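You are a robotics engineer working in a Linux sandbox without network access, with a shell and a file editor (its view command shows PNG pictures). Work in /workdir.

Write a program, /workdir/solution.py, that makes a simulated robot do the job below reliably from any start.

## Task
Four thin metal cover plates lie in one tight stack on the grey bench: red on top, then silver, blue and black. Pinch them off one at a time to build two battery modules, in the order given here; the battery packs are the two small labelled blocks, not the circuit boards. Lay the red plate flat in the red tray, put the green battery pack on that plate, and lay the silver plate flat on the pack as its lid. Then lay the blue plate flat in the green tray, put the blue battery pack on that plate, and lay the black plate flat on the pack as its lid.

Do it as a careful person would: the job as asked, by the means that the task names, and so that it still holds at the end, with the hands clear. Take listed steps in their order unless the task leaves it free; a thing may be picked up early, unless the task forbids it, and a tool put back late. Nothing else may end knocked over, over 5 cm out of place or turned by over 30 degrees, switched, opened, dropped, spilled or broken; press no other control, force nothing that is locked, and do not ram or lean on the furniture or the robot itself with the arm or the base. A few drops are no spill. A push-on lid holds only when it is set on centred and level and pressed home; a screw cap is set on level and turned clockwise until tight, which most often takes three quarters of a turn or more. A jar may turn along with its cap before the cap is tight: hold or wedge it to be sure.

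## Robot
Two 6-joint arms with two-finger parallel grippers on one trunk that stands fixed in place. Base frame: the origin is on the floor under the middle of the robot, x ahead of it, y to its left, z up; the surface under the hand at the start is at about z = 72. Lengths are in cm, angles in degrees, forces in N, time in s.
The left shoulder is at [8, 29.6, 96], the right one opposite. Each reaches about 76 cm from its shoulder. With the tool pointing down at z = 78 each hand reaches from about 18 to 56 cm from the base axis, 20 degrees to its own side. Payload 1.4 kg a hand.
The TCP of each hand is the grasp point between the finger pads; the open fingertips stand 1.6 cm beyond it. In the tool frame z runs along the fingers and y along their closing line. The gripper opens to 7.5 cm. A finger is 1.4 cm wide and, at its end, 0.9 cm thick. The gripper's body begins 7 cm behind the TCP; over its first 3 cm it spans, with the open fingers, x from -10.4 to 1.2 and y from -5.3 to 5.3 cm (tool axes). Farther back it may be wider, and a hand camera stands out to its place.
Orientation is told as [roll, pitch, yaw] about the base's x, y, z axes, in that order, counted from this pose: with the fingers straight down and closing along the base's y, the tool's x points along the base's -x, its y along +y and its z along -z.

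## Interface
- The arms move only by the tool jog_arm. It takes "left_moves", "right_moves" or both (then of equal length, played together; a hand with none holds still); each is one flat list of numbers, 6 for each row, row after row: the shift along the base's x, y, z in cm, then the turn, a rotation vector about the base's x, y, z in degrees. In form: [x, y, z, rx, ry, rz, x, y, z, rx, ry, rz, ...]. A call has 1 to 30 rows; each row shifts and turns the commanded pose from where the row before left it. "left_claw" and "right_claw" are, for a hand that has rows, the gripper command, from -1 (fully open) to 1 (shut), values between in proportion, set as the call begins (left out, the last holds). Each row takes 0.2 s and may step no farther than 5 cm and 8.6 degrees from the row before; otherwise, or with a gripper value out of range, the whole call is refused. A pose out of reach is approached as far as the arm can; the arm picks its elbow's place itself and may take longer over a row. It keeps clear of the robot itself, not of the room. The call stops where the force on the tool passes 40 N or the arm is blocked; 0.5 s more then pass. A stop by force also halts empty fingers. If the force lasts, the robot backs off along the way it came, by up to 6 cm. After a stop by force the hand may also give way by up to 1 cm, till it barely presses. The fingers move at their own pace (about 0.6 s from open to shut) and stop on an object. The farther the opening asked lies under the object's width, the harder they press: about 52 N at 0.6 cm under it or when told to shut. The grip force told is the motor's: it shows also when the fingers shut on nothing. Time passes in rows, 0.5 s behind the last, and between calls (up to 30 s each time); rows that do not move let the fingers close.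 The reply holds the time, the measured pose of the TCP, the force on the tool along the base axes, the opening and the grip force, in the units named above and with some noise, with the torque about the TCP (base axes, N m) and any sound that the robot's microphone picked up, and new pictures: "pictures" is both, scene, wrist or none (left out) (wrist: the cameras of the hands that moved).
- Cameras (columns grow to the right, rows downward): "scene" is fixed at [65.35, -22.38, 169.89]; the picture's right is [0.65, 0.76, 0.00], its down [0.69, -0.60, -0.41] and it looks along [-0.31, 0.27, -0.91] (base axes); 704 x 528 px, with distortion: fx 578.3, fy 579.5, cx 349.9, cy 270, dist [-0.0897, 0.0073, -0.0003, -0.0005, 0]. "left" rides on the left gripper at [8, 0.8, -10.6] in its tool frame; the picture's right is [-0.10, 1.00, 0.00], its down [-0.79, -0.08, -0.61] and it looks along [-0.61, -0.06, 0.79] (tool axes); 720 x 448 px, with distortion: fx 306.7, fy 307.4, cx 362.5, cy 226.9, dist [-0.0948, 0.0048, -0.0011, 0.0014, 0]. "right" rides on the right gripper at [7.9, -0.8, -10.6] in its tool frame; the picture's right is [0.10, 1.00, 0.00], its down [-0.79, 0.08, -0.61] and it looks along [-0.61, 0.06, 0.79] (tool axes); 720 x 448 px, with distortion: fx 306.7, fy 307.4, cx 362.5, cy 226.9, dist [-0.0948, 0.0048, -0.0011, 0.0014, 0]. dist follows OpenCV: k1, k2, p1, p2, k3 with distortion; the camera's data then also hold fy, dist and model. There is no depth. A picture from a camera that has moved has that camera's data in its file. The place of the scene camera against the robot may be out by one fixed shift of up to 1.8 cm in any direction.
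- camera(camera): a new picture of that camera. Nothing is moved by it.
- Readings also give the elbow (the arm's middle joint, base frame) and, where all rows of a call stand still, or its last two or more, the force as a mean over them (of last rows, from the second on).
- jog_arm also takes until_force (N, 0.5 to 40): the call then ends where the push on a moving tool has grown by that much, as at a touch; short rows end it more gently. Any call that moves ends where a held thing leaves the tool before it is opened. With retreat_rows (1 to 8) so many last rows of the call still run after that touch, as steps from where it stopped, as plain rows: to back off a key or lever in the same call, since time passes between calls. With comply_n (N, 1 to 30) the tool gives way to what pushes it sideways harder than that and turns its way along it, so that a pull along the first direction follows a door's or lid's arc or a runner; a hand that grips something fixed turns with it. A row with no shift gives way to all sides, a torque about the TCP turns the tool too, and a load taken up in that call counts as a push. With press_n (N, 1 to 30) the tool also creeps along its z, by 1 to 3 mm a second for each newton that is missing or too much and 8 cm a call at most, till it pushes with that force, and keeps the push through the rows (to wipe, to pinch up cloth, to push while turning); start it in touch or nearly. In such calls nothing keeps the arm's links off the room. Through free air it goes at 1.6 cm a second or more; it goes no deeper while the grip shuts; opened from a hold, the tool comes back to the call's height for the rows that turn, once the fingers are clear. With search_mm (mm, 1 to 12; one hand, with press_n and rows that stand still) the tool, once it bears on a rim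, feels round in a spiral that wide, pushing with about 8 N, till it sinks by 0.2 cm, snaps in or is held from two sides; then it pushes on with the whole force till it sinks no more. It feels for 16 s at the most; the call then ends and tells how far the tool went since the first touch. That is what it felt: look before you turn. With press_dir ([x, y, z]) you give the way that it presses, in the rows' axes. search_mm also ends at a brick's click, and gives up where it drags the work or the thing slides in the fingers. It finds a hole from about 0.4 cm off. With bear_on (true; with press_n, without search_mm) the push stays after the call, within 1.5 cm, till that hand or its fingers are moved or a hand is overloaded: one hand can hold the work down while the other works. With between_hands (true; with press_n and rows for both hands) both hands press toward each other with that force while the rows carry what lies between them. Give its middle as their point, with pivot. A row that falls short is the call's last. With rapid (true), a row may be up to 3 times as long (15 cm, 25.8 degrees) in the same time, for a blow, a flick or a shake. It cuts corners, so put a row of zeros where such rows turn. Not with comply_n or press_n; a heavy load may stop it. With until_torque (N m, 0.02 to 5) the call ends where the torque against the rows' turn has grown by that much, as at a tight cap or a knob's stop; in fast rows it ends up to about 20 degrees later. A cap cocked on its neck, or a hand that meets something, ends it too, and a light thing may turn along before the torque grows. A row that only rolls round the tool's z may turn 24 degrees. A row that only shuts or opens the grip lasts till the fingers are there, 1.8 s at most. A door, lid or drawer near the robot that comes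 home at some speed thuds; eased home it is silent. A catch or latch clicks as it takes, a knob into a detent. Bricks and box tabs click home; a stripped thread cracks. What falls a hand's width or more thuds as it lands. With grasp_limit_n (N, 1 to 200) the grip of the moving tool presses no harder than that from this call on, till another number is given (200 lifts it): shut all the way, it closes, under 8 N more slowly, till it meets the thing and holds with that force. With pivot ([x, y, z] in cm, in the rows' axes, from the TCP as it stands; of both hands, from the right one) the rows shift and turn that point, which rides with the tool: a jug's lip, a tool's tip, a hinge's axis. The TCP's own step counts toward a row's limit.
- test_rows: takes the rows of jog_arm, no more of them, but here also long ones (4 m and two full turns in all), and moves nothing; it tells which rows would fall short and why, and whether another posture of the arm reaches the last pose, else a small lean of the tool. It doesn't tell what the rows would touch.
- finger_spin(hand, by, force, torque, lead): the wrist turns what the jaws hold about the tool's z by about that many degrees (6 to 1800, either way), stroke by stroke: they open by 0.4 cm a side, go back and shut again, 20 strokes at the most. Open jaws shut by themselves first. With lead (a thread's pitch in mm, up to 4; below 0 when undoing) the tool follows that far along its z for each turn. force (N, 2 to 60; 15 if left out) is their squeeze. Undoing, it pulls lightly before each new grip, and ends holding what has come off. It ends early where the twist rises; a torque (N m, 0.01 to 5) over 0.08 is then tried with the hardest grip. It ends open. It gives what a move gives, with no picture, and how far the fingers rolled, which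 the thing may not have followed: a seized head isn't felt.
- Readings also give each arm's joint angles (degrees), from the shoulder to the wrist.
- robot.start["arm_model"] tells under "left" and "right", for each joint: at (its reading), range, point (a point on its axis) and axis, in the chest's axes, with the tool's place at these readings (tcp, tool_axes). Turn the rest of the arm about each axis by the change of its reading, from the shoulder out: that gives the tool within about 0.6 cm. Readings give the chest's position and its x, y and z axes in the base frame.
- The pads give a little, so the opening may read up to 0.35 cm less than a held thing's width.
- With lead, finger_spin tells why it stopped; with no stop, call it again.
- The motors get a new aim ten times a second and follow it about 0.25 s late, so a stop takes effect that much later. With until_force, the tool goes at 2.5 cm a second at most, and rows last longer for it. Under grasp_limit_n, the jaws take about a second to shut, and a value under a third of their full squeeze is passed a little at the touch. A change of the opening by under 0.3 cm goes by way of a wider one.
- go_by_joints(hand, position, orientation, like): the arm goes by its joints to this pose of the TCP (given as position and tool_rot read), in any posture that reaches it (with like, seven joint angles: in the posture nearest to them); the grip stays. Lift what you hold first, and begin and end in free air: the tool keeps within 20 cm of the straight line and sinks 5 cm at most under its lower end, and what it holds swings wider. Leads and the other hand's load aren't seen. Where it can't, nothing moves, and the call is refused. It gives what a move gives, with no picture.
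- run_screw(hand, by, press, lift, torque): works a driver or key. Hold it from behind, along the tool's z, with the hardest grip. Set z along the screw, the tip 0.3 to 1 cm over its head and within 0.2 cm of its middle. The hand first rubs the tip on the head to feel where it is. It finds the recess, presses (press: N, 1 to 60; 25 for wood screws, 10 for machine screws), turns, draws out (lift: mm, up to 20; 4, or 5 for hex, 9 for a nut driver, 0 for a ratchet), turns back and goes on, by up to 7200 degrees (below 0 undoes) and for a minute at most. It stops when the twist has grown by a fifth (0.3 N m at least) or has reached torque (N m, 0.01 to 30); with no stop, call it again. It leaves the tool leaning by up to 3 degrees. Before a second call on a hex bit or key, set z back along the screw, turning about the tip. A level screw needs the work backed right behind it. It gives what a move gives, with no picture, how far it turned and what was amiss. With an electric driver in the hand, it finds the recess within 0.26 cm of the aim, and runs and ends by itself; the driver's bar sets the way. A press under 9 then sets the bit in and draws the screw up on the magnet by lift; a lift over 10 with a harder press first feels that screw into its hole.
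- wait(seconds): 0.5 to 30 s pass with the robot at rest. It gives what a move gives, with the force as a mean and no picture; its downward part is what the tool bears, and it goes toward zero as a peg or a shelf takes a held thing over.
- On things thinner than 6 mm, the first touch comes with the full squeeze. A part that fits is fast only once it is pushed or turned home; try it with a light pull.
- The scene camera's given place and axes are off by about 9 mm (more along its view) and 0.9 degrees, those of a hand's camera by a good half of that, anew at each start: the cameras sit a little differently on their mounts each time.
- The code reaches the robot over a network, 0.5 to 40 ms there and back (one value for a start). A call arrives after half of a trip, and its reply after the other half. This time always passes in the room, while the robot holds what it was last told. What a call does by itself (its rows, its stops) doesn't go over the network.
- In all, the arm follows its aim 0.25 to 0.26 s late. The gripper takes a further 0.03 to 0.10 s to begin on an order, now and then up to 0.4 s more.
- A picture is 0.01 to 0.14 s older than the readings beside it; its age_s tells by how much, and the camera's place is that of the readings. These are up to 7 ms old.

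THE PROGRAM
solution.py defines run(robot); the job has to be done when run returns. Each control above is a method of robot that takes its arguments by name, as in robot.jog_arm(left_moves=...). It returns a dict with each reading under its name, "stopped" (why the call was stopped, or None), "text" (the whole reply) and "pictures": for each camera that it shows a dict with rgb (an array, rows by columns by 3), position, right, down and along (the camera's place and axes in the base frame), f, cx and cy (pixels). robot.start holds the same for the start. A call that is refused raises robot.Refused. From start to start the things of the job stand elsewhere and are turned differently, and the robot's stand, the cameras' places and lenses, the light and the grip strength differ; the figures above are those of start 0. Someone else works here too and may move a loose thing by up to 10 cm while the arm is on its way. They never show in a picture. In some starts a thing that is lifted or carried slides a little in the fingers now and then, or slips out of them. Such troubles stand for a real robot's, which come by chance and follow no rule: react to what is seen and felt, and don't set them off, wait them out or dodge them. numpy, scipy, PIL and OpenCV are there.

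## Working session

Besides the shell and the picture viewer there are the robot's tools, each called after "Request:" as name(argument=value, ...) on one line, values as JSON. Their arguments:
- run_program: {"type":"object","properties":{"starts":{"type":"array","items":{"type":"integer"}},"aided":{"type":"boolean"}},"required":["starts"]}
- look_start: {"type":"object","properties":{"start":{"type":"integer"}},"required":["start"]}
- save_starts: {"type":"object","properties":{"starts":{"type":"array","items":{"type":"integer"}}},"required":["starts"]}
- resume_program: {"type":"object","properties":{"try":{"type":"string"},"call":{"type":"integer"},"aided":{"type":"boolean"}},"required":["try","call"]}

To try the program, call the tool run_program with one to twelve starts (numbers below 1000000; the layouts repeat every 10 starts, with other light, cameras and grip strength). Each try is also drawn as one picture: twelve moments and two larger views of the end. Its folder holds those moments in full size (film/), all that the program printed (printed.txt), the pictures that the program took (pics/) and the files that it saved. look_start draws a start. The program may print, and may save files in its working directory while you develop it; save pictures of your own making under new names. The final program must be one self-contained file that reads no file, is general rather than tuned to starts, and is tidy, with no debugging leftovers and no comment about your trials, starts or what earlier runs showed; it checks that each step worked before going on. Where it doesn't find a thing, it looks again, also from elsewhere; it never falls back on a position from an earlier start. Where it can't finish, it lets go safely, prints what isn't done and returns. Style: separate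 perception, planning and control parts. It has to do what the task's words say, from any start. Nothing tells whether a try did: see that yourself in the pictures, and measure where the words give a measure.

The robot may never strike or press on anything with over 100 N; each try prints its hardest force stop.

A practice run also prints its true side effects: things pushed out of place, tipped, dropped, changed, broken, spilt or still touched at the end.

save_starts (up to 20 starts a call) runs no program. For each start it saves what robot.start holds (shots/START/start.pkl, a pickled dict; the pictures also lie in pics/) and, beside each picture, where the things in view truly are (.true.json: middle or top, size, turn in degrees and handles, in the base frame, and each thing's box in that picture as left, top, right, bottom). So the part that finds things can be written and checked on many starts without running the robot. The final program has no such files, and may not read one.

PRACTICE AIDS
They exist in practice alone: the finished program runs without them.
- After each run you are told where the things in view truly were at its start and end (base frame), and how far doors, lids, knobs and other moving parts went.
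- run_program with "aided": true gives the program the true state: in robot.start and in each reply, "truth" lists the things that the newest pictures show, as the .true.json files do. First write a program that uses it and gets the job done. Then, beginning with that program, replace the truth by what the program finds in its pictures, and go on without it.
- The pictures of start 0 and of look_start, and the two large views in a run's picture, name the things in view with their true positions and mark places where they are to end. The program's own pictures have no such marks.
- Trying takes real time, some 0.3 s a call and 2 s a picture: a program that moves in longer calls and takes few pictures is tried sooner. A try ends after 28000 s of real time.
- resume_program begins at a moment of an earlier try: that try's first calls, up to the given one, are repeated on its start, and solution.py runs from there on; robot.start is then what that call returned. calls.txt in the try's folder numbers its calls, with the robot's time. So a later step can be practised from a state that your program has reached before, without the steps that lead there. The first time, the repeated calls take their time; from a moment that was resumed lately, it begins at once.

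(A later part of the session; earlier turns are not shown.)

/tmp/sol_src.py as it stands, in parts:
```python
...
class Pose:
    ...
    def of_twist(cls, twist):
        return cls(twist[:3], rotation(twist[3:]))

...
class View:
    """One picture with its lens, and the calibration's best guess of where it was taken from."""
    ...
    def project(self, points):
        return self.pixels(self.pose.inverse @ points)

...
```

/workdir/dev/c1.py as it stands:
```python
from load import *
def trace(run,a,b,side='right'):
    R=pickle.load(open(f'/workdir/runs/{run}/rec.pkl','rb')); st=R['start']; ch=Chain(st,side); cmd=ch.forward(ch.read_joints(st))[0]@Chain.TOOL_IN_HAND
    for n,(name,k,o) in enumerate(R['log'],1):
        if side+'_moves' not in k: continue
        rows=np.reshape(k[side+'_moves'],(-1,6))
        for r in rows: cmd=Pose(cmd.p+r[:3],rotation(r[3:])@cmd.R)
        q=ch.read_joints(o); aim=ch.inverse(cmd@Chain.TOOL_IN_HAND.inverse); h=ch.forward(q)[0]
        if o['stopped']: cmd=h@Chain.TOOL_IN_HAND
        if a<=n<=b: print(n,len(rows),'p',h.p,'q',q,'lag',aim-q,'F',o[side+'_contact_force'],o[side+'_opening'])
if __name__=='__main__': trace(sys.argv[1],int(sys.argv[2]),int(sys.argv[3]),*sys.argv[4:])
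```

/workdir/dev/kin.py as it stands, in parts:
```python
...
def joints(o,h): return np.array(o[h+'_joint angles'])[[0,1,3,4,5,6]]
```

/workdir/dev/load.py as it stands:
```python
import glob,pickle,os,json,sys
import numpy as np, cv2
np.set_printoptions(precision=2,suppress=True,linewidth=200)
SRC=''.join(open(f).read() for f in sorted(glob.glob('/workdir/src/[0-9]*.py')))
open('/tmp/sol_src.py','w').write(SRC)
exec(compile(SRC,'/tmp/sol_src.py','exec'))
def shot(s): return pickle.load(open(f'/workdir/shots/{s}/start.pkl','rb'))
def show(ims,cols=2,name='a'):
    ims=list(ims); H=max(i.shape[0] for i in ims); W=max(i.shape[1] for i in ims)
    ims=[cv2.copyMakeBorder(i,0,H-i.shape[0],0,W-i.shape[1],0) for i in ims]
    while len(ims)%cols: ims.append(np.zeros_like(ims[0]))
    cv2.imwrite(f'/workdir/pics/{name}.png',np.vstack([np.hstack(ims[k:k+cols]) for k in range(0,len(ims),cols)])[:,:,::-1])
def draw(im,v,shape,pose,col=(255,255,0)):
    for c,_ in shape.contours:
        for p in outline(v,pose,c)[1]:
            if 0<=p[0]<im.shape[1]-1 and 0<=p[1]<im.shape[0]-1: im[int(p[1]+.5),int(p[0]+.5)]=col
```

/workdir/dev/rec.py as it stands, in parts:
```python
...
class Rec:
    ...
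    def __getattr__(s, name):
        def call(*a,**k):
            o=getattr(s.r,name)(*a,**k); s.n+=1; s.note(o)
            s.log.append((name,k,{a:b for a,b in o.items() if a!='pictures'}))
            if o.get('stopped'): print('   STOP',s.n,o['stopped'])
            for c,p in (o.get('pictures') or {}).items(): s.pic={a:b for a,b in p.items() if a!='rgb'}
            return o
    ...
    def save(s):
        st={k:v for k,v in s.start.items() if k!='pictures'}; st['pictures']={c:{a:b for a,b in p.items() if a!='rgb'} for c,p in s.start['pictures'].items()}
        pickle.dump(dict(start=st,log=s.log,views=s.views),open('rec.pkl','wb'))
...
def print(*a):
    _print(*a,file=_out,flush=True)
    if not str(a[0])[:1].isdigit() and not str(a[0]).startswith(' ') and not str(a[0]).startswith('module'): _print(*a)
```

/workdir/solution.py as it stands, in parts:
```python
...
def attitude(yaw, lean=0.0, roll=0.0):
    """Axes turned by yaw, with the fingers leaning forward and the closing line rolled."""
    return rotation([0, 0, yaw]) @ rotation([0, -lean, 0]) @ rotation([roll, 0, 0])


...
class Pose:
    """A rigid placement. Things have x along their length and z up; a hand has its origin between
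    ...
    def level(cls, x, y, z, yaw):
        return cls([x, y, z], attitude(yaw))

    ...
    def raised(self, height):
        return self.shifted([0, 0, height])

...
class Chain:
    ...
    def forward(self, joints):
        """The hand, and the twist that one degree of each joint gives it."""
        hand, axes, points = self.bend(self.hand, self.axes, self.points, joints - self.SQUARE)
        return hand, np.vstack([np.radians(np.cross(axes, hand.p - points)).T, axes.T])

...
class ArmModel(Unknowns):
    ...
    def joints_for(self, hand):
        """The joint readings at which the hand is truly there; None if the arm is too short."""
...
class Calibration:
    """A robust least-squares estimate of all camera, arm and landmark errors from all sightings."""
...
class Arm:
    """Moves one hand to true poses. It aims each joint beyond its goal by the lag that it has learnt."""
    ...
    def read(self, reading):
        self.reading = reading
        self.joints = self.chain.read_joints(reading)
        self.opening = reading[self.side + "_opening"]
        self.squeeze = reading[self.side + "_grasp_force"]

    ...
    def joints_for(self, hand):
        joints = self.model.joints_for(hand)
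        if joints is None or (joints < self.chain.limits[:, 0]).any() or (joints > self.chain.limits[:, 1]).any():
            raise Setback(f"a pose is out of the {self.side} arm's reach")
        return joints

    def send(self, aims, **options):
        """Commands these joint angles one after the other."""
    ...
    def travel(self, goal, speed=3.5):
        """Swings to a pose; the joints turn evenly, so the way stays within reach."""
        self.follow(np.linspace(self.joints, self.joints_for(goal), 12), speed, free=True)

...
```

View /workdir/pics/a.png

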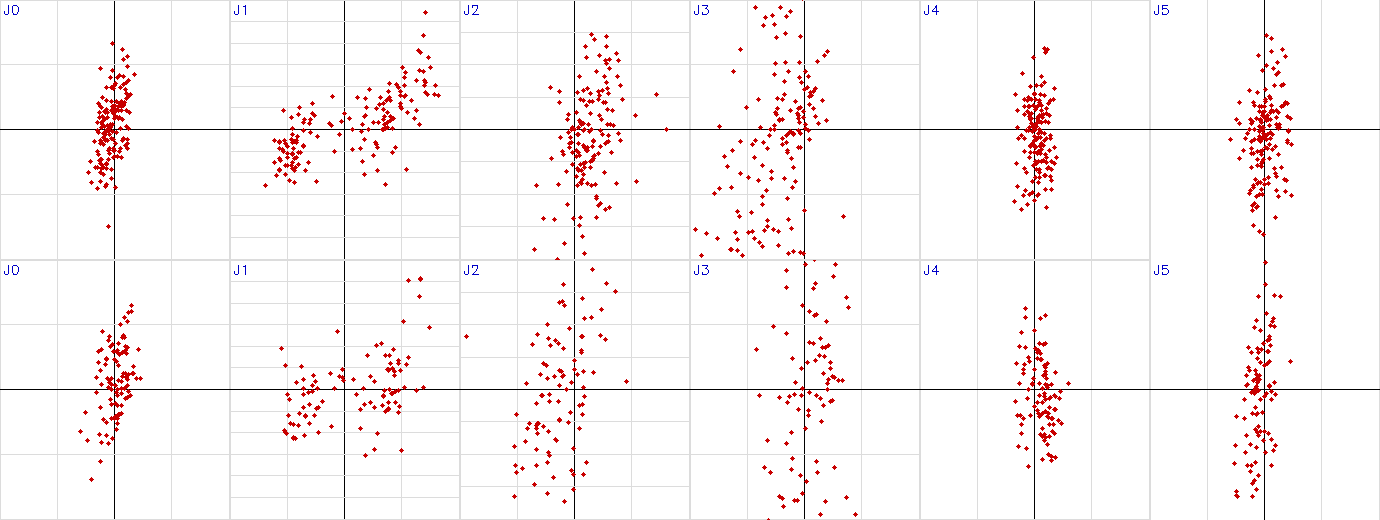

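```bash
cd /workdir/dev; cat > e5.py <<'E'

def run(robot):
    r=Rec(robot); cal=Calibration(r.start); arm=Arm(r,cal.models['right'])
    arm.travel(Pose.level(44,-27,77,90)); q0=arm.joints.copy()
    def go(aims,tag,waits=2):
        arm.send(aims); out=[arm.joints-aims[-1]]
        for i in range(waits): arm.read(r.wait(seconds=0.5 if i==0 else 1.5)); out.append(arm.joints-aims[-1])
        print(' '+tag,*[o[1:4] for o in out],arm.reading['right_contact_force'])
    go([q0]*3,'centre')
    for j in (1,2,3):
        e=np.eye(6)[j]
        for n in (1,4,10):
            for sg in (1,-1):
                go([q0+e*sg*2*t for t in np.linspace(-1,1,n+1)[1:]],'J%d n%d %+d'%(j,n,sg))
        go([q0]*3,'centre')
    for j in (1,3):
        e=np.eye(6)[j]; go([q0-2*e]*2,'back',0)
        for k in range(14): go([q0-2*e+e*.2*(k+1)],'creep J%d %.1f'%(j,.2*(k+1)),0)
        go([q0]*3,'centre')
    r.save()
E
cat ../src/[0-9]*.py rec.py e5.py > ../solution.py
```

```text
(no output)
```

Request:
run_program(starts=[6])

```text
start 6: the program ran to its end; ended at 133 s after 103 calls; force stops 0; side effects: none; picture: runs/007_start6/film.png
truly, at the start (base frame, cm): aluminium plate middle [44.0, -27.0, 72.7], turned -90.0 degrees; red rework tray middle [43.3, 8.1, 73.2], turned 19.0 degrees; battery pack middle [33.9, 29.2, 73.1], turned 44.0 degrees; aluminium plate middle [44.0, -27.0, 72.5], turned -90.0 degrees; aluminium plate middle [44.0, -27.0, 72.3], turned -90.0 degrees; green pass tray middle [47.2, -12.3, 73.2], turned -4.0 degrees; battery pack middle [60.3, 13.8, 73.1], turned -31.0 degrees; aluminium plate middle [44.0, -27.0, 72.1], turned -90.0 degrees; inspect button middle [65.0, 37.0, 78.7], slid to -0.0 (shut 0.0, open 0.4);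 test button middle [59.2, -44.0, 77.2], slid to -0.0 (shut 0.0, open 0.4); flash button middle [59.2, -49.0, 77.2], slid to -0.0 (shut 0.0, open 0.4); engrave button middle [65.0, 45.0, 78.7], slid to -0.0 (shut 0.0, open 0.4)
truly, at the end (base frame, cm): aluminium plate middle [44.0, -27.0, 72.7], turned -90.0 degrees; red rework tray middle [43.3, 8.1, 73.2], turned 19.0 degrees; battery pack middle [33.9, 29.2, 73.1], turned 44.0 degrees; aluminium plate middle [44.0, -27.0, 72.5], turned -90.0 degrees; aluminium plate middle [44.0, -27.0, 72.3], turned -90.0 degrees; green pass tray middle [47.2, -12.3, 73.2], turned -4.0 degrees; battery pack middle [60.3, 13.8, 73.1], turned -31.0 degrees; aluminium plate middle [44.0, -27.0, 72.1], turned -90.0 degrees; circuit board middle [58.0, -27.0, 72.9], turned -86.0 degrees; hex key middle [65.5, -31.0, 72.2], turned -85.0 degrees; test button middle [59.2, -44.0, 77.2], slid to -0.0 (shut 0.0, open 0.4); flash button middle [59.2, -49.0, 77.2], slid to -0.0 (shut 0.0, open 0.4); tester lid middle [72.8, -52.0, 80.0], turned to -0.0 degrees (shut 0.0, open 100.0); sprung pin bed middle [73.0, -52.0, 76.8], slid to -0.0 (shut 0.0, open 0.1); inspect button middle [65.0, 37.0, 78.7], slid to -0.0 (shut 0.0, open 0.4); tester lid clamp middle [67.1, -61.8, 81.7], turned to 90.0 degrees (shut 0.0, open 90.0)
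truly, parts that move: inspect button slides from 0 (shut) to 4 (open) mm: -0 at the start, -0 to -0 on the way, -0 at the end; test button slides from 0 (shut) to 4 (open) mm: -0 at the start, -0 to -0 on the way, -0 at the end; flash button slides from 0 (shut) to 4 (open) mm: -0 at the start, -0 to -0 on the way, -0 at the end; engrave button slides from 0 (shut) to 4 (open) mm: -0 at the start, -0 to -0 on the way, -0 at the end; tester lid turns from 0 (shut) to 100 (open) degrees: -0 at the start, -0 to -0 on the way, -0 at the end; sprung pin bed slides from 0 (shut) to 1 (open) mm: -0 at the start, -0 to -0 on the way, -0 at the end; tester lid clamp turns from 0 (shut) to 90 (open) degrees: 90 at the start, 90 to 90 on the way, 90 at the end
```

```bash
cd /workdir; cat runs/007_start6/out.txt
```

```text
 centre [-0.08  0.    0.12] [-0.09  0.    0.12] [-0.09  0.    0.12] [0.9, -0.1, -0.1]
 J1 n1 +1 [-0.82  0.07 -0.09] [-0.84  0.08 -0.11] [-0.81  0.08 -0.1 ] [-0.7, 0.2, 1.1]
 J1 n1 -1 [ 0.57  0.33 -0.08] [ 0.53  0.32 -0.06] [ 0.52  0.32 -0.05] [1.2, 0.1, -1.1]
 J1 n4 +1 [-0.66  0.3  -0.19] [-0.66  0.3  -0.19] [-0.66  0.3  -0.19] [-2.1, -0.6, 1.0]
 J1 n4 -1 [ 0.69  0.18 -0.08] [ 0.7   0.19 -0.08] [ 0.69  0.18 -0.07] [0.9, 0.1, -1.5]
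 J1 n10 +1 [-0.55  0.08 -0.14] [-0.52  0.05 -0.11] [-0.55  0.1  -0.14] [-0.4, -1.1, 0.9]
 J1 n10 -1 [ 0.71 -0.01 -0.26] [ 0.74 -0.03 -0.21] [ 0.72 -0.03 -0.2 ] [3.7, 0.2, -0.9]
 centre [-0.36 -0.11  0.09] [-0.36 -0.08  0.04] [-0.36 -0.08  0.04] [-3.6, 0.0, 0.2]
 J2 n1 +1 [-0.2  -0.9   0.44] [-0.19 -0.89  0.43] [-0.18 -0.88  0.43] [0.6, 0.3, 0.7]
 J2 n1 -1 [-0.07 -0.51  0.43] [-0.06 -0.51  0.42] [-0.1  -0.52  0.45] [-2.2, -1.1, 0.1]
 J2 n4 +1 [-0.   -0.56  0.25] [-0.01 -0.56  0.26] [-0.   -0.55  0.25] [-0.7, -0.6, 0.9]
 J2 n4 -1 [0.01 0.4  0.05] [0.01 0.39 0.05] [-0.01  0.39  0.03] [-1.7, -0.4, -0.3]
 J2 n10 +1 [-0.01 -0.37  0.05] [ 0.01 -0.4   0.13] [ 0.02 -0.4   0.13] [1.0, 0.0, 0.1]
 J2 n10 -1 [ 0.01  0.32 -0.01] [ 0.01  0.31 -0.02] [ 0.01  0.31 -0.05] [-1.5, 0.1, -0.4]
 centre [ 0.01 -0.49 -0.05] [ 0.01 -0.49 -0.05] [ 0.02 -0.48 -0.05] [0.8, 0.7, 1.1]
 J3 n1 +1 [ 0.04 -0.12 -0.09] [ 0.02 -0.11 -0.14] [ 0.01 -0.1  -0.16] [-0.9, 0.4, 0.3]
 J3 n1 -1 [ 0.03 -0.12  0.3 ] [ 0.01 -0.13  0.3 ] [ 0.01 -0.13  0.3 ] [0.3, -0.1, -0.5]
 J3 n4 +1 [ 0.   -0.09  0.08] [ 0.01 -0.09  0.07] [ 0.01 -0.1   0.07] [-1.3, 0.2, -0.2]
 J3 n4 -1 [-0.01 -0.1   0.15] [-0.01 -0.1   0.15] [-0.01 -0.1   0.15] [0.8, 0.0, 0.2]
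 J3 n10 +1 [ 0.01 -0.18  0.16] [ 0.01 -0.19  0.17] [-0.   -0.18  0.14] [-2.1, -1.2, -0.7]
 J3 n10 -1 [-0.   -0.08  0.45] [ 0.01 -0.08  0.34] [ 0.01 -0.08  0.34] [1.5, -0.1, 0.9]
 centre [-0.01 -0.08 -0.23] [-0.02 -0.07 -0.23] [-0.02 -0.07 -0.23] [0.3, 0.6, 0.3]
 back [ 1.01 -0.12 -0.1 ] [1.5, 0.7, -1.4]
 creep J1 0.2 [ 0.82 -0.1  -0.16] [4.1, 0.8, -1.6]
 creep J1 0.4 [ 0.6  -0.08 -0.14] [2.8, -0.4, -0.2]
 creep J1 0.6 [0.42 0.17 0.03] [-4.2, -0.7, -0.3]
 creep J1 0.8 [0.19 0.19 0.02] [0.8, -0.3, 0.0]
 creep J1 1.0 [ 0.03  0.2  -0.07] [0.5, 0.8, 0.2]
 creep J1 1.2 [-0.14  0.18  0.01] [-1.6, -0.8, -0.6]
 creep J1 1.4 [-0.35  0.22 -0.17] [-0.2, 0.1, 0.7]
 creep J1 1.6 [-0.39  0.17  0.01] [-2.9, -1.1, 0.7]
 creep J1 1.8 [-0.56  0.21 -0.07] [-1.0, 0.1, 1.1]
 creep J1 2.0 [-0.62  0.22 -0.1 ] [-1.0, -0.2, 1.2]
 creep J1 2.2 [-0.78  0.19 -0.09] [-1.7, 0.0, 0.4]
 creep J1 2.4 [-0.35  0.1   0.16] [-0.1, 0.6, 0.0]
 creep J1 2.6 [-0.51  0.08 -0.07] [-2.0, 0.4, 1.7]
 creep J1 2.8 [-0.28  0.06 -0.03] [-5.4, -1.2, 1.7]
 centre [0.44 0.06 0.05] [0.44 0.05 0.04] [0.45 0.02 0.03] [-1.8, 0.1, -1.1]
 back [ 0.47 -0.13  0.51] [-3.7, -1.1, -0.2]
 creep J3 0.2 [ 0.44 -0.1   0.23] [0.3, 0.5, -0.8]
 creep J3 0.4 [ 0.43 -0.1   0.04] [0.3, 0.6, -0.7]
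 creep J3 0.6 [ 0.44 -0.13  0.39] [-2.2, 0.4, -0.3]
 creep J3 0.8 [ 0.42 -0.11  0.14] [1.3, 0.0, -1.1]
 creep J3 1.0 [ 0.41 -0.11 -0.05] [2.0, 0.9, -0.8]
 creep J3 1.2 [ 0.43 -0.11 -0.01] [-0.2, -0.4, -0.5]
 creep J3 1.4 [ 0.42 -0.1  -0.15] [0.5, 0.4, -0.9]
 creep J3 1.6 [ 0.44 -0.07 -0.06] [0.8, -0.5, 0.5]
 creep J3 1.8 [ 0.42 -0.11 -0.05] [-0.3, 0.2, -0.5]
 creep J3 2.0 [ 0.4  -0.09 -0.23] [5.2, 0.9, -1.1]
 creep J3 2.2 [ 0.44 -0.07 -0.25] [0.4, -0.1, -0.1]
 creep J3 2.4 [ 0.45 -0.07 -0.36] [0.4, 0.0, -1.8]
 creep J3 2.6 [ 0.42 -0.03 -0.59] [3.2, 0.4, 0.0]
 creep J3 2.8 [ 0.43 -0.09  0.05] [-1.3, 0.2, -0.7]
 centre [ 0.4  -0.1   0.37] [ 0.4  -0.1   0.37] [ 0.4  -0.11  0.37] [-1.9, 0.1, 0.0]
```

```bash
cd /workdir/dev; cat > e5.py <<'E'

def run(robot):
    r=Rec(robot); cal=Calibration(r.start); arm=Arm(r,cal.models['right']); rng=np.random.default_rng(0)
    for G in (Pose.level(44,-27,77,90),Pose([43,8,79],attitude(90,16))):
        arm.travel(G); q0=arm.joints_for(G); up=arm.joints_for(G.raised(1))-q0; J=arm.chain.forward(q0)[1]
        j2=-np.eye(6)[1]/abs(J[2,1]); print(' J',J[:3,:4].tolist(),q0)
        for tag,d,n,pause in (('cart1.2 n5',up*1.2,5,1),('cart1.2 n2',up*1.2,2,1),('cart2 n4',up*2,4,1),('j2 1.2 n5',j2*1.2,5,1),('j2 1.2 n2',j2*1.2,2,1),('j2 1.2 n1',j2*1.2,1,1),('j2 2 n4',j2*2,4,1)):
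            E=[];Q=[];S=[]
            for k in range(9):
                q=q0+np.eye(6)[1]*rng.uniform(-.15,.15)+[0,.6,0,0,0,0]
                top=q+d-[0,1.2,0,0,0,0]
                arm.send([(q+top)/2,top]+[top]*pause+[q+d*t for t in np.linspace(1,0,n+1)[1:]]+[q]); Q.append(q-arm.joints); E.append(J@(arm.joints-q))
                if k%3==2:
                    a=arm.joints.copy(); arm.send([a]*5); S.append((J@(arm.joints-a))[:3])
            E=np.array(E[1:]);Q=np.array(Q[1:]); print(' '+tag,'sd',E.std(0)[:5],'lag',Q.mean(0)[1:4],Q.std(0)[1:4],'centre',np.abs(S).max(0))
    r.save()
E
cat ../src/[0-9]*.py rec.py e5.py > ../solution.py
```

```text
(no output)
```

Request:
run_program(starts=[6,9], aided=true)

```text
start 6: the program ran to its end; ended at 225 s after 170 calls; force stops 0; side effects: none; picture: runs/008_start6/film.png
truly, at the start (base frame, cm): aluminium plate middle [44.0, -27.0, 72.7], turned -90.0 degrees; red rework tray middle [43.3, 8.1, 73.2], turned 19.0 degrees; battery pack middle [33.9, 29.2, 73.1], turned 44.0 degrees; aluminium plate middle [44.0, -27.0, 72.5], turned -90.0 degrees; aluminium plate middle [44.0, -27.0, 72.3], turned -90.0 degrees; green pass tray middle [47.2, -12.3, 73.2], turned -4.0 degrees; battery pack middle [60.3, 13.8, 73.1], turned -31.0 degrees; aluminium plate middle [44.0, -27.0, 72.1], turned -90.0 degrees; inspect button middle [65.0, 37.0, 78.7], slid to -0.0 (shut 0.0, open 0.4); test button middle [59.2, -44.0, 77.2], slid to -0.0 (shut 0.0, open 0.4); flash button middle [59.2, -49.0, 77.2], slid to -0.0 (shut 0.0, open 0.4); engrave button middle [65.0, 45.0, 78.7], slid to -0.0 (shut 0.0, open 0.4)
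truly, at the end (base frame, cm): aluminium plate middle [44.0, -27.0, 72.7], turned -90.0 degrees; red rework tray middle [43.3, 8.1, 73.2], turned 19.0 degrees; battery pack middle [33.9, 29.2, 73.1], turned 44.0 degrees; aluminium plate middle [44.0, -27.0, 72.5], turned -90.0 degrees; aluminium plate middle [44.0, -27.0, 72.3], turned -90.0 degrees; green pass tray middle [47.2, -12.3, 73.2], turned -4.0 degrees; battery pack middle [60.3, 13.8, 73.1], turned -31.0 degrees; aluminium plate middle [44.0, -27.0, 72.1], turned -90.0 degrees; inspect button middle [65.0, 37.0, 78.7], slid to -0.0 (shut 0.0, open 0.4); kitchen scale tare button middle [80.4, 13.5, 73.9], slid to -0.0 (shut 0.0, open 0.2); circuit board middle [58.0, -27.0, 72.9], turned -86.0 degrees; reset button middle [73.0, 34.5, 78.7], slid to -0.0 (shut 0.0, open 0.4); circuit board middle [82.0, 0.0, 72.9], turned 3.0 degrees; engrave button middle [65.0, 45.0, 78.7], slid to -0.0 (shut 0.0, open 0.4)
truly, parts that move: inspect button slides from 0 (shut) to 4 (open) mm: -0 at the start, -0 to -0 on the way, -0 at the end; test button slides from 0 (shut) to 4 (open) mm: -0 at the start, -0 to -0 on the way, -0 at the end; flash button slides from 0 (shut) to 4 (open) mm: -0 at the start, -0 to -0 on the way, -0 at the end; engrave button slides from 0 (shut) to 4 (open) mm: -0 at the start, -0 to -0 on the way, -0 at the end; tester lid turns from 0 (shut) to 100 (open) degrees: -0 at the start, -0 to -0 on the way, -0 at the end; sprung pin bed slides from 0 (shut) to 1 (open) mm: -0 at the start, -0 to -0 on the way, -0 at the end; tester lid clamp turns from 0 (shut) to 90 (open) degrees: 90 at the start, 90 to 90 on the way, 90 at the end; kitchen scale tare button slides from 0 (shut)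 to 2 (open) mm: -0 at the start, -0 to -0 on the way, -0 at the end

start 9: the program ran to its end; ended at 329 s after 170 calls; force stops 0; side effects: none; picture: runs/008_start9/film.png
truly, at the start (base frame, cm): aluminium plate middle [44.0, -27.0, 72.7], turned -90.0 degrees; red rework tray middle [35.9, 5.1, 73.2], turned -179.0 degrees; battery pack middle [39.3, 19.9, 73.1], turned 152.0 degrees; aluminium plate middle [44.0, -27.0, 72.5], turned -90.0 degrees; aluminium plate middle [44.0, -27.0, 72.3], turned -90.0 degrees; green pass tray middle [36.6, -12.0, 73.2], turned 15.0 degrees; battery pack middle [62.1, 17.0, 73.1], turned 180.0 degrees; aluminium plate middle [44.0, -27.0, 72.1], turned -90.0 degrees; circuit board middle [58.0, -27.0, 72.9], turned -86.0 degrees; test button middle [59.2, -44.0, 77.2], slid to -0.0 (shut 0.0, open 0.4); hex key middle [65.5, -31.0, 72.2], turned -85.0 degrees; flash button middle [59.2, -49.0, 77.2], slid to -0.0 (shut 0.0, open 0.4)
truly, at the end (base frame, cm): aluminium plate middle [44.0, -27.0, 72.7], turned -90.0 degrees; red rework tray middle [35.9, 5.1, 73.2], turned -179.0 degrees; battery pack middle [39.3, 19.9, 73.1], turned 152.0 degrees; aluminium plate middle [44.0, -27.0, 72.5], turned -90.0 degrees; aluminium plate middle [44.0, -27.0, 72.3], turned -90.0 degrees; green pass tray middle [36.6, -12.0, 73.2], turned 15.0 degrees; battery pack middle [62.1, 17.0, 73.1], turned 180.0 degrees; aluminium plate middle [44.0, -27.0, 72.1], turned -90.0 degrees; circuit board middle [58.0, -27.0, 72.9], turned -86.0 degrees; kitchen scale tare button middle [80.4, 13.5, 73.9], slid to -0.0 (shut 0.0, open 0.2); circuit board middle [82.0, 0.0, 72.9], turned 3.0 degrees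; hex key middle [65.5, -31.0, 72.2], turned -85.0 degrees; inspect button middle [65.0, 37.0, 78.7], slid to -0.0 (shut 0.0, open 0.4); reset button middle [73.0, 34.5, 78.7], slid to -0.0 (shut 0.0, open 0.4)
truly, parts that move: test button slides from 0 (shut) to 4 (open) mm: -0 at the start, -0 to -0 on the way, -0 at the end; flash button slides from 0 (shut) to 4 (open) mm: -0 at the start, -0 to -0 on the way, -0 at the end; tester lid turns from 0 (shut) to 100 (open) degrees: -0 at the start, -0 to -0 on the way, -0 at the end; sprung pin bed slides from 0 (shut) to 1 (open) mm: -0 at the start, -0 to -0 on the way, -0 at the end; tester lid clamp turns from 0 (shut) to 90 (open) degrees: 90 at the start, 90 to 90 on the way, 90 at the end; kitchen scale tare button slides from 0 (shut) to 2 (open) mm: -0 at the start, -0 to -0 on the way, -0 at the end; inspect button slides from 0 (shut) to 4 (open) mm: -0 at the start, -0 to -0 on the way, -0 at the end; reset button slides from 0 (shut) to 4 (open) mm: -0 at the start, -0 to -0 on the way, -0 at the end
```

```bash
cd /workdir; cat runs/008_start*/out.txt | grep -v " J "
```

```text
 cart1.2 n5 sd [0.07 0.02 0.07 0.05 0.17] lag [ 0.46  0.55 -0.32] [0.14 0.17 0.16] centre [0.02 0.06 0.08]
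 cart1.2 n2 sd [0.07 0.03 0.07 0.03 0.16] lag [ 0.5   0.65 -0.43] [0.1  0.15 0.21] centre [0.05 0.07 0.05]
 cart2 n4 sd [0.04 0.03 0.06 0.02 0.07] lag [ 0.52  0.76 -0.61] [0.06 0.14 0.15] centre [0.07 0.07 0.07]
 j2 1.2 n5 sd [0.08 0.02 0.1  0.05 0.24] lag [ 0.37  0.78 -0.64] [0.19 0.11 0.16] centre [0.05 0.07 0.09]
 j2 1.2 n2 sd [0.08 0.03 0.07 0.05 0.19] lag [ 0.23  0.93 -0.72] [0.14 0.08 0.11] centre [0.29 0.03 0.21]
 j2 1.2 n1 sd [0.08 0.05 0.11 0.06 0.25] lag [ 0.6   0.7  -0.65] [0.2  0.17 0.2 ] centre [0.11 0.06 0.17]
 j2 2 n4 sd [0.07 0.04 0.06 0.04 0.19] lag [ 0.38  0.73 -0.54] [0.1  0.1  0.18] centre [0.17 0.03 0.2 ]
 cart1.2 n5 sd [0.02 0.03 0.08 0.08 0.06] lag [-0.2   2.   -1.11] [0.09 0.03 0.01] centre [0.   0.01 0.  ]
 cart1.2 n2 sd [0.01 0.02 0.06 0.05 0.05] lag [-0.21  2.06 -1.09] [0.07 0.03 0.01] centre [0.   0.01 0.  ]
 cart2 n4 sd [0.02 0.02 0.06 0.05 0.05] lag [-0.28  2.16 -1.11] [0.07 0.01 0.01] centre [0.   0.   0.01]
 j2 1.2 n5 sd [0.02 0.03 0.1  0.08 0.08] lag [-0.28  2.22 -1.11] [0.11 0.03 0.01] centre [0.01 0.01 0.01]
 j2 1.2 n2 sd [0.02 0.02 0.07 0.06 0.05] lag [-0.37  2.26 -1.11] [0.08 0.01 0.02] centre [0.01 0.01 0.03]
 j2 1.2 n1 sd [0.02 0.02 0.09 0.07 0.07] lag [-0.45  2.32 -1.1 ] [0.1  0.   0.01] centre [0.   0.01 0.  ]
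 j2 2 n4 sd [0.02 0.02 0.08 0.06 0.06] lag [-0.49  2.34 -1.09] [0.09 0.01 0.01] centre [0. 0. 0.]
 cart1.2 n5 sd [0.07 0.02 0.03 0.06 0.22] lag [ 0.51  0.52 -0.52] [0.11 0.17 0.28] centre [0.   0.07 0.03]
 cart1.2 n2 sd [0.12 0.03 0.07 0.04 0.24] lag [ 0.49  0.54 -0.47] [0.09 0.14 0.19] centre [0.04 0.03 0.06]
 cart2 n4 sd [0.05 0.04 0.05 0.04 0.14] lag [ 0.53  0.8  -0.84] [0.11 0.16 0.15] centre [0.12 0.03 0.06]
 j2 1.2 n5 sd [0.07 0.02 0.08 0.07 0.21] lag [ 0.46  0.53 -0.45] [0.16 0.15 0.15] centre [0.07 0.06 0.2 ]
 j2 1.2 n2 sd [0.08 0.03 0.07 0.04 0.19] lag [ 0.36  0.67 -0.62] [0.08 0.18 0.24] centre [0.05 0.07 0.1 ]
 j2 1.2 n1 sd [0.1  0.04 0.1  0.04 0.3 ] lag [ 0.63  0.53 -0.5 ] [0.24 0.21 0.21] centre [0.05 0.07 0.11]
 j2 2 n4 sd [0.09 0.04 0.11 0.08 0.21] lag [ 0.65  0.32 -0.29] [0.19 0.13 0.11] centre [0.06 0.07 0.05]
 cart1.2 n5 sd [0.08 0.06 0.08 0.1  0.09] lag [ 2.99 -4.08  1.  ] [0.25 0.58 0.32] centre [2.09 3.09 0.94]
 cart1.2 n2 sd [0.08 0.08 0.21 0.15 0.23] lag [ 2.69 -3.84  0.97] [0.24 0.56 0.34] centre [1.9  2.89 0.91]
 cart2 n4 sd [0.06 0.05 0.06 0.08 0.09] lag [ 2.65 -3.66  0.74] [0.16 0.36 0.26] centre [2.08 2.91 0.83]
 j2 1.2 n5 sd [0.07 0.05 0.09 0.12 0.1 ] lag [ 2.56 -3.8   1.11] [0.23 0.54 0.36] centre [2.07 2.8  0.73]
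 j2 1.2 n2 sd [0.11 0.09 0.17 0.17 0.17] lag [ 2.24 -3.27  0.9 ] [0.34 0.6  0.43] centre [2.32 2.91 0.91]
 j2 1.2 n1 sd [0.06 0.09 0.14 0.14 0.13] lag [ 2.28 -3.02  0.65] [0.29 0.5  0.3 ] centre [2.43 2.83 0.85]
 j2 2 n4 sd [0.04 0.03 0.11 0.11 0.13] lag [ 2.02 -3.12  0.72] [0.27 0.46 0.33] centre [2.27 2.69 0.68]
```

```bash
cd /workdir/dev; python c1.py 008_start6 1 30 | cut -c1-170;  python c1.py 008_start6 84 92 | cut -c1-170
```

```text
1 22 p [ 43.74 -27.07  76.85] q [ 10.89  37.25 101.67  41.4   89.77 -78.7 ] lag [ 0.41  0.77  0.15 -0.22  0.02 -0.44] F [-0.6, -0.6, 3.1] 7.49
2 9 p [ 43.94 -27.07  76.99] q [ 10.87  37.51 100.83  42.09  89.82 -78.91] lag [ 0.18  0.39  0.43 -0.61  0.18 -0.03] F [-2.4, -1.1, 0.9] 7.49
3 9 p [ 44.15 -27.03  77.14] q [ 10.86  37.25 100.85  41.76  89.81 -78.91] lag [ 0.19  0.54  0.41 -0.28  0.19 -0.03] F [-0.7, 0.7, 1.8] 7.49
4 9 p [ 44.28 -27.    77.27] q [ 10.91  37.14 100.7   41.8   89.88 -78.9 ] lag [ 0.15  0.59  0.56 -0.32  0.12 -0.04] F [-0.6, 0.5, 2.6] 7.49
5 5 p [ 44.28 -27.    77.29] q [ 10.88  37.12 100.66  41.86  89.84 -78.92] lag [ 0.04  0.01  0.04 -0.06  0.04  0.03] F [0.0, -0.7, -0.3] 7.49
6 9 p [ 44.24 -27.02  77.25] q [ 10.87  37.03 100.94  41.61  89.85 -79.02] lag [ 0.19  0.69  0.32 -0.13  0.15  0.07] F [-0.3, 0.1, 1.9] 7.49
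7 9 p [ 44.12 -27.05  77.  ] q [ 10.87  37.49 100.83  41.7   89.88 -78.96] lag [ 0.19  0.46  0.43 -0.22  0.12  0.02] F [0.2, 0.4, 0.9] 7.49
8 9 p [ 44.21 -27.02  77.  ] q [ 10.91  37.54 100.74  41.61  89.91 -79.  ] lag [ 0.15  0.44  0.52 -0.13  0.09  0.05] F [0.5, 0.7, 1.6] 7.49
9 5 p [ 44.23 -27.08  77.08] q [ 10.81  37.59 100.44  42.    89.9  -78.99] lag [ 0.11 -0.05  0.3  -0.39  0.01  0.  ] F [-3.1, 0.4, -0.8] 7.49
10 9 p [ 44.21 -27.05  77.12] q [ 10.85  37.55 100.4   42.13  89.88 -78.97] lag [ 0.21  0.34  0.86 -0.65  0.12  0.03] F [-0.3, -0.4, 2.3] 7.49
11 9 p [ 44.02 -27.01  76.89] q [ 10.96  37.71 100.76  41.88  89.89 -78.97] lag [ 0.09  0.22  0.5  -0.4   0.11  0.03] F [-0.9, -0.1, 1.3] 7.49
12 9 p [ 44.26 -26.99  77.14] q [ 10.9   37.44 100.51  41.89  89.86 -78.9 ] lag [ 0.15  0.43  0.75 -0.41  0.14 -0.04] F [-0.1, 0.3, 1.2] 7.49
13 5 p [ 44.25 -27.    77.16] q [ 10.92  37.43 100.49  41.97  89.9  -78.89] lag [-0.01  0.01  0.02 -0.07 -0.05  0.  ] F [-1.8, -1.0, 0.3] 7.49
14 6 p [ 44.1  -27.02  77.04] q [ 10.93  37.33 101.01  41.57  89.9  -78.88] lag [ 0.12  0.67  0.25 -0.09  0.1  -0.06] F [-0.5, 0.3, 2.0] 7.49
15 6 p [ 44.14 -26.97  76.99] q [ 11.    37.59 100.69  41.8   89.89 -78.9 ] lag [ 0.06  0.37  0.57 -0.32  0.1  -0.04] F [2.4, -0.6, 0.6] 7.49
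16 6 p [ 44.28 -26.99  77.16] q [ 10.92  37.27 100.77  41.6   89.88 -78.99] lag [ 0.13  0.44  0.49 -0.12  0.12  0.05] F [-0.1, -0.4, 0.5] 7.49
17 5 p [ 44.3  -27.    77.18] q [ 10.9   37.29 100.68  41.69  89.87 -79.05] lag [ 0.03 -0.02  0.09 -0.09  0.    0.07] F [-2.7, -0.6, 0.0] 7.49
18 6 p [ 44.09 -27.05  77.1 ] q [ 10.88  37.52 100.5   42.27  89.87 -79.06] lag [ 0.17  0.45  0.76 -0.79  0.13  0.12] F [-1.6, -0.3, 1.8] 7.49
19 6 p [ 44.31 -27.01  77.35] q [ 10.87  37.2  100.38  42.19  89.88 -79.01] lag [ 0.18  0.53  0.88 -0.71  0.12  0.07] F [-2.3, -0.1, 2.8] 7.49
20 6 p [ 44.33 -26.98  77.13] q [ 10.94  37.53 100.42  41.85  89.91 -78.98] lag [ 0.12  0.4   0.84 -0.37  0.08  0.04] F [0.6, -0.3, 1.8] 7.49
21 5 p [ 44.31 -27.05  77.18] q [ 10.83  37.57 100.2   42.21  89.89 -78.99] lag [ 0.11 -0.04  0.22 -0.36  0.02  0.02] F [-3.3, -0.4, -0.4] 7.49
22 6 p [ 44.18 -27.01  77.2 ] q [ 10.94  37.25 100.72  41.93  89.92 -78.97] lag [ 0.11  0.52  0.54 -0.45  0.07  0.03] F [-1.4, -0.9, 1.8] 7.49
23 6 p [ 44.17 -27.04  77.1 ] q [ 10.9   37.35 100.81  41.73  89.92 -79.  ] lag [ 0.16  0.62  0.45 -0.25  0.08  0.06] F [-1.5, -0.7, 0.9] 7.49
24 6 p [ 44.28 -26.97  77.26] q [ 10.96  37.21 100.61  41.89  89.91 -78.97] lag [ 0.1   0.67  0.65 -0.41  0.09  0.03] F [0.3, 0.5, 2.0] 7.49
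25 5 p [ 44.23 -26.98  77.22] q [ 10.95  37.29 100.57  41.99  89.89 -78.98] lag [ 0.01 -0.09  0.03 -0.1   0.01  0.02] F [-0.2, -0.3, -0.4] 7.49
26 8 p [ 44.23 -26.99  77.21] q [ 10.94  37.37 100.47  42.11  89.89 -78.98] lag [ 0.12  0.43  0.79 -0.63  0.11  0.04] F [-0.1, 0.0, 0.6] 7.49
27 8 p [ 44.15 -27.    77.14] q [ 11.    37.36 100.7   41.96  90.   -79.  ] lag [ 0.06  0.48  0.56 -0.48 -0.    0.06] F [-0.3, 0.2, 1.7] 7.49
28 8 p [ 44.29 -26.96  77.34] q [ 11.02  37.22 100.4   42.19  90.01 -78.89] lag [ 0.04  0.51  0.86 -0.71 -0.02 -0.05] F [0.0, 0.3, 1.9] 7.49
29 5 p [ 44.25 -27.02  77.39] q [ 10.93  37.24 100.21  42.57  89.99 -78.99] lag [ 0.1  -0.03  0.19 -0.38  0.02  0.1 ] F [-1.8, -0.5, -1.0] 7.49
30 8 p [ 44.26 -27.01  77.24] q [ 10.96  37.3  100.53  42.01  90.02 -78.97] lag [ 0.09  0.45  0.73 -0.53 -0.02  0.02] F [-0.6, 0.1, 2.5] 7.49
84 8 p [ 44.25 -26.96  77.17] q [ 10.88  37.28 100.69  41.79  89.68 -79.11] lag [ 0.17  0.46  0.57 -0.31  0.32  0.17] F [-3.0, -0.3, 0.4] 7.49
85 5 p [ 44.25 -26.97  77.27] q [ 10.82  37.22 100.51  42.1   89.6  -79.09] lag [ 0.06  0.06  0.19 -0.31  0.07 -0.01] F [-4.1, -1.0, -0.2] 7.49
86 20 p [43.35  7.98 79.19] q [ 45.01  65.55  42.18  60.72  79.09 -43.97] lag [ 0.55 -0.02  1.33 -0.8  -0.32  0.44] F [-5.6, -5.7, -0.6] 7.49
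87 9 p [43.35  7.98 79.19] q [ 45.01  65.55  42.18  60.72  79.09 -43.97] lag [ 0.17 -0.16  1.96 -1.11 -0.3   0.29] F [-4.8, -6.4, 0.4] 7.49
88 9 p [43.35  8.   79.19] q [ 45.01  65.55  42.18  60.7   79.06 -43.97] lag [ 0.17 -0.25  1.96 -1.09 -0.27  0.28] F [-5.8, -6.0, -0.1] 7.49
89 9 p [43.35  8.   79.19] q [ 45.01  65.55  42.18  60.7   79.06 -43.97] lag [ 0.17 -0.14  1.96 -1.09 -0.27  0.28] F [-5.5, -5.5, -0.2] 7.49
90 5 p [43.35  8.01 79.19] q [ 45.02  65.55  42.17  60.69  79.06 -43.96] lag [-0.   -0.    0.    0.01 -0.    0.  ] F [-5.3, -5.7, 0.4] 7.49
91 9 p [43.35  8.01 79.19] q [ 45.02  65.55  42.17  60.69  79.06 -43.96] lag [ 0.17 -0.28  1.97 -1.09 -0.26  0.28] F [-6.0, -5.0, 0.0] 7.49
92 9 p [43.34  8.02 79.19] q [ 45.03  65.55  42.17  60.69  79.06 -43.96] lag [ 0.15 -0.06  1.97 -1.08 -0.26  0.27] F [-5.0, -5.7, -0.4] 7.49
```

```bash
cd /workdir/dev; python c1.py 007_start6 1 12 | cut -c1-170; python - <<'E'
import pickle
R=pickle.load(open('/workdir/runs/008_start6/rec.pkl','rb'))
for n in (1,3,7,8,9): o=R['log'][n][2]; print(o['right_position'],o['right_tool_rot'],o['right_joint angles'],o['right_elbow'],o['chest position'],o['chest axes'][0],o['time_s'])
print(R['log'][85][2]['text'][-400:]); print(R['log'][87][2]['text'][:200])
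E
```

```text
1 22 p [ 43.73 -27.11  76.81] q [ 10.8   37.28 101.71  41.37  89.71 -78.9 ] lag [ 0.5   0.74  0.11 -0.19  0.09 -0.24] F [0.1, -0.4, 2.9] 7.49
2 3 p [ 43.71 -27.19  76.87] q [ 10.73  37.19 101.71  41.49  89.75 -78.99] lag [ 0.08  0.08 -0.01 -0.12 -0.05  0.09] F [-0.8, -0.5, -0.3] 7.49
5 1 p [ 43.33 -27.26  76.06] q [ 10.7   38.46 101.77  41.28  89.71 -78.9 ] lag [ 0.11  0.82 -0.07  0.1  -0.    0.01] F [-0.6, -0.6, 1.8] 7.49
8 1 p [ 44.01 -27.21  77.59] q [ 10.6   35.84 102.04  41.29  89.73 -79.  ] lag [ 0.22 -0.57 -0.33  0.08 -0.02  0.11] F [-0.5, 0.9, -2.0] 7.49
11 4 p [ 43.16 -27.3   75.88] q [ 10.69  38.62 102.    41.18  89.72 -78.96] lag [ 0.12  0.66 -0.3   0.19 -0.01  0.06] F [-2.3, -0.4, 0.7] 7.49
[43.95, -27.07, 78.59] [0.4, -0.1, 89.8] [10.9, 37.5, 0.0, 100.8, 42.1, 89.8, -78.9] [23.93, -26.64, 116.69] [0.0, -0.01, 96.0] [1.0, 0.0, 0.0] 7.3
[44.27, -27.0, 78.87] [-0.3, -0.2, 89.8] [10.9, 37.1, 0.0, 100.7, 41.8, 89.9, -78.9] [23.59, -26.48, 116.86] [0.0, -0.01, 96.0] [1.0, 0.0, 0.0] 12.0
[44.21, -27.02, 78.6] [-0.1, -0.1, 89.9] [10.9, 37.5, 0.0, 100.7, 41.6, 89.9, -79.0] [23.51, -26.53, 116.81] [0.0, -0.01, 96.0] [1.0, 0.0, 0.0] 20.4
[44.23, -27.08, 78.68] [0.0, -0.1, 89.8] [10.8, 37.6, 0.0, 100.4, 42.0, 89.9, -79.0] [23.51, -26.53, 116.81] [0.0, -0.01, 96.0] [1.0, 0.0, 0.0] 21.9
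[44.21, -27.05, 78.72] [0.1, -0.1, 89.8] [10.8, 37.6, 0.0, 100.4, 42.1, 89.9, -79.0] [23.51, -26.53, 116.81] [0.0, -0.01, 96.0] [1.0, 0.0, 0.0] 24.2
3, -15.8, 90.1]
right_contact_force: [-5.6, -5.7, -0.6]
right_wrist_torque: [-0.04, -0.04, 0.07]
right_opening: 7.49
right_grasp_force: 0.0
right_joint angles: [45.0, 65.6, 0.0, 42.2, 60.7, 79.1, -44.0]
right_elbow: [24.39, -11.52, 106.79]
right joints allow a turn about the tool's z of: [170.0, 0.0]
chest position: [0.0, -0.01, 96.0]
chest axes: [[1.0, 0.0, 0.0], [0.0, 1.0, 0.0], [0.0, 0.0, 1.0]]
time_s: 166.8
left_position: [34.6, 19.34, 97.42]
left_tool_rot: [0.2, -0.4, -0.1]
left_contact_force: [0.2, 0.0, 0.1]
left_wrist_torque: [0.0, -0.01, 0.02]
left_opening: 7.49
left_grasp_force: 0.0
le
```

```bash
cd /workdir/dev; cat >> load.py <<'E'
def rec(run): return pickle.load(open(f'/workdir/runs/{run}/rec.pkl','rb'))
def getview(run,V):
    rgb=cv2.imread(f"/workdir/runs/{run}/pics/{V['n']:03d}_{V['cam']}.png")[:,:,::-1].copy()
    v=View(V['cam'],dict(V['pic'],rgb=rgb),V['joints']); v.pose=Pose.of_twist(V['pose']); v.doubt=V['doubt']; v.rgb=rgb
    return v
def crop(v,p,half=80,size=280,im=None):
    c=v.project(np.array(p)); return cv2.resize(cv2.getRectSubPix(v.rgb if im is None else im,(2*half,2*half),(float(c[0]),float(c[1]))),(size,size),interpolation=cv2.INTER_CUBIC)
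E
cat > c4.py <<'E'
from load import *
ims=[]
for run in ('006_start0','006_start2','006_start3','006_start4'):
    for V in rec(run)['views']:
        if V['focus']==['silver plate'] and V['tag'] in('rest','pick6','pick2','placed3','placed7') or V['focus'] in(['blue plate'],['black plate']) and V['tag'] in('rest','pick2') and run=='006_start4':
            v=getview(run,V); ims.append(crop(v,V['things'][V['focus'][0]][:3],75))
print(len(ims)); show(ims[:20],5)
E
python c4.py
```

```text
[ WARN:0@0.364] global loadsave.cpp:275 findDecoder imread_('/workdir/runs/006_start0/pics/053_right.png'): can't open/read file: check file path/integrity
Traceback (most recent call last):
  File "/workdir/dev/c4.py", line 6, in <module>
    v=getview(run,V); ims.append(crop(v,V['things'][V['focus'][0]][:3],75))
  File "/workdir/dev/load.py", line 19, in getview
    rgb=cv2.imread(f"/workdir/runs/{run}/pics/{V['n']:03d}_{V['cam']}.png")[:,:,::-1].copy()
        ~~~~~~~~~~~~~~~~~~~~~~~~~~~~~~~~~~~~~~~~~~~~~~~~~~~~~~~~~~~~~~~~~~~^^^^^^^^^^
TypeError: 'NoneType' object is not subscriptable
```

View /workdir/pics/a.png

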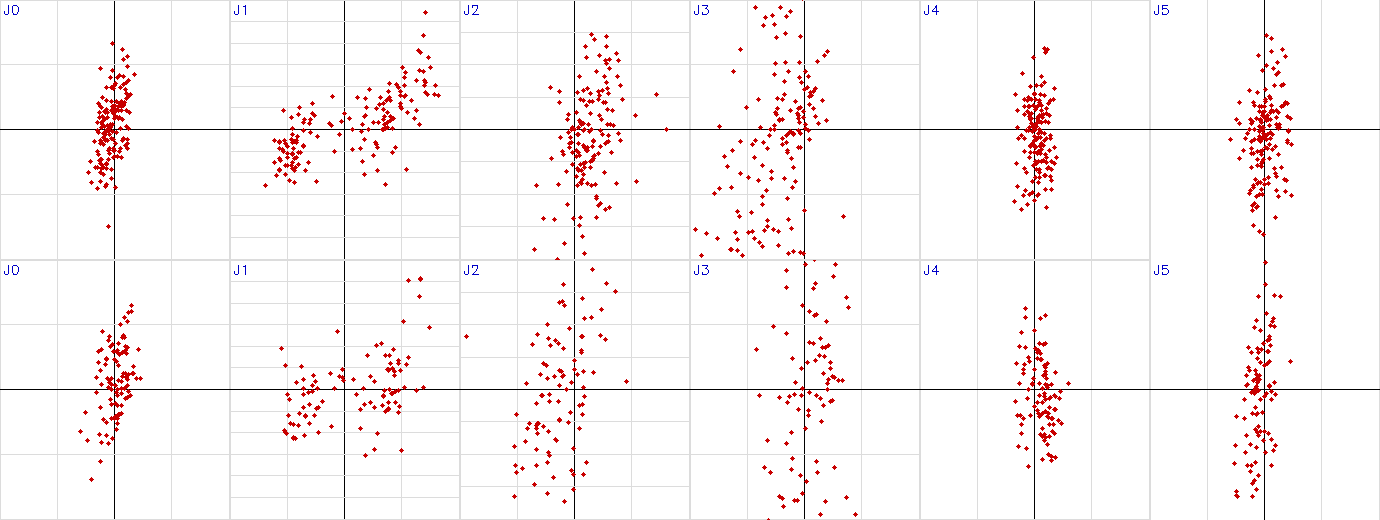

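```bash
cd /workdir; ls runs/006_start0/pics | grep png | tr '\n' ' '; grep look runs/006_start0/out.txt | cut -d' ' -f1 | tr '\n' ' '; ls runs/006_start4/pics | wc -l; grep -c look runs/006_start4/out.txt
```

```text
000_left.png 000_right.png 000_scene.png 004_scene.png 008_left.png 010_left.png 013_left.png 015_left.png 018_left.png 023_right.png 025_right.png 028_right.png 030_right.png 033_right.png 038_right.png 040_right.png 066_right.png 069_right.png 071_right.png 074_right.png 085_right.png 087_right.png 093_scene.png 096_left.png 099_left.png 105_left.png 107_left.png 109_left.png 120_left.png 122_left.png 125_scene.png 128_right.png 130_right.png 3 6 8 10 12 14 17 19 21 23 25 29 31 51 53 55 57 66 68 72 75 77 82 84 86 95 97 99 102 104 118
56
```

```bash
cd /workdir; ls runs/006_start4/pics | tr '\n' ' ' | cut -c1-900; echo; head -c 500 runs/006_start0/pics/066_right.json; echo; tail -3 runs/006_start0/out.txt; sed -n 1,9p runs/006_start0/calls.txt; wc -l runs/006_start0/calls.txt
```

```text
000_left.json 000_left.png 000_right.json 000_right.png 000_scene.json 000_scene.png 004_scene.json 004_scene.png 008_left.json 008_left.png 010_left.json 010_left.png 013_left.json 013_left.png 015_left.json 015_left.png 018_left.json 018_left.png 023_right.json 023_right.png 025_right.json 025_right.png 028_right.json 028_right.png 030_right.json 030_right.png 033_right.json 033_right.png 038_right.json 038_right.png 040_right.json 040_right.png 074_right.json 074_right.png 076_right.json 076_right.png 079_right.json 079_right.png 081_right.json 081_right.png 091_right.json 091_right.png 093_right.json 093_right.png 098_scene.json 098_scene.png 101_left.json 101_left.png 104_left.json 104_left.png 109_left.json 109_left.png 112_left.json 112_left.png 114_left.json 114_left.png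 124_left.json 124_left.png 127_left.json 127_left.png 129_scene.json 129_scene.png 132_right.json 132_right.pn

{"position": [44.57, -35.51, 89.94], "right": [-0.9977, -0.0587, 0.0333], "down": [-0.0256, 0.7859, 0.6178], "along": [-0.0624, 0.6156, -0.7856], "f": 306.7, "cx": 362.5, "cy": 226.9, "fy": 307.4, "dist": [-0.0948, 0.0048, -0.0011, 0.0014, 0], "model": "radial", "age_s": 0.022}
 grip silver plate right cost 1.0 [0.   0.   0.06 0.   0.   0.  ] [ 10.82  37.89  97.25  46.54  89.2  -77.3 ]
104 t197 look right pick2 []
SETBACK the right hand does not settle
1 3.8 s jog_arm
2 6.3 s jog_arm
3 6.3 s camera
4 14.4 s jog_arm
5 15.4 s jog_arm
6 15.4 s camera
7 18.9 s jog_arm
8 18.9 s camera
9 21.7 s jog_arm
131 runs/006_start0/calls.txt
```

```bash
cd /workdir/dev; python - <<'E'
s=open('load.py').read()
s=s.replace('''    rgb=cv2.imread(f"/workdir/runs/{run}/pics/{V['n']:03d}_{V['cam']}.png")[:,:,::-1].copy()
''','''    if 'png' in V['pic']: rgb=cv2.imdecode(V['pic']['png'],1)
    else:
        fs=[f for f in glob.glob(f"/workdir/runs/{run}/pics/*_{V['cam']}.json") if np.abs(np.array(json.load(open(f))['position'])-V['pic']['position']).max()<.012]
        if not fs: return None
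        rgb=cv2.imread(fs[0][:-4]+'png')[:,:,::-1].copy()
''')
open('load.py','w').write(s)
s=open('rec.py').read()
s=s.replace("s.pic={a:b for a,b in p.items() if a!='rgb'}","s.pic=dict({a:b for a,b in p.items() if a!='rgb'},png=cv2.imencode('.png',p['rgb'])[1])")
open('rec.py','w').write(s)
s=open('c4.py').read()
s=s.replace("v=getview(run,V); ims","v=getview(run,V)\n            if v: ims")
open('c4.py','w').write(s)
E
python c4.py
```

```text
20
```

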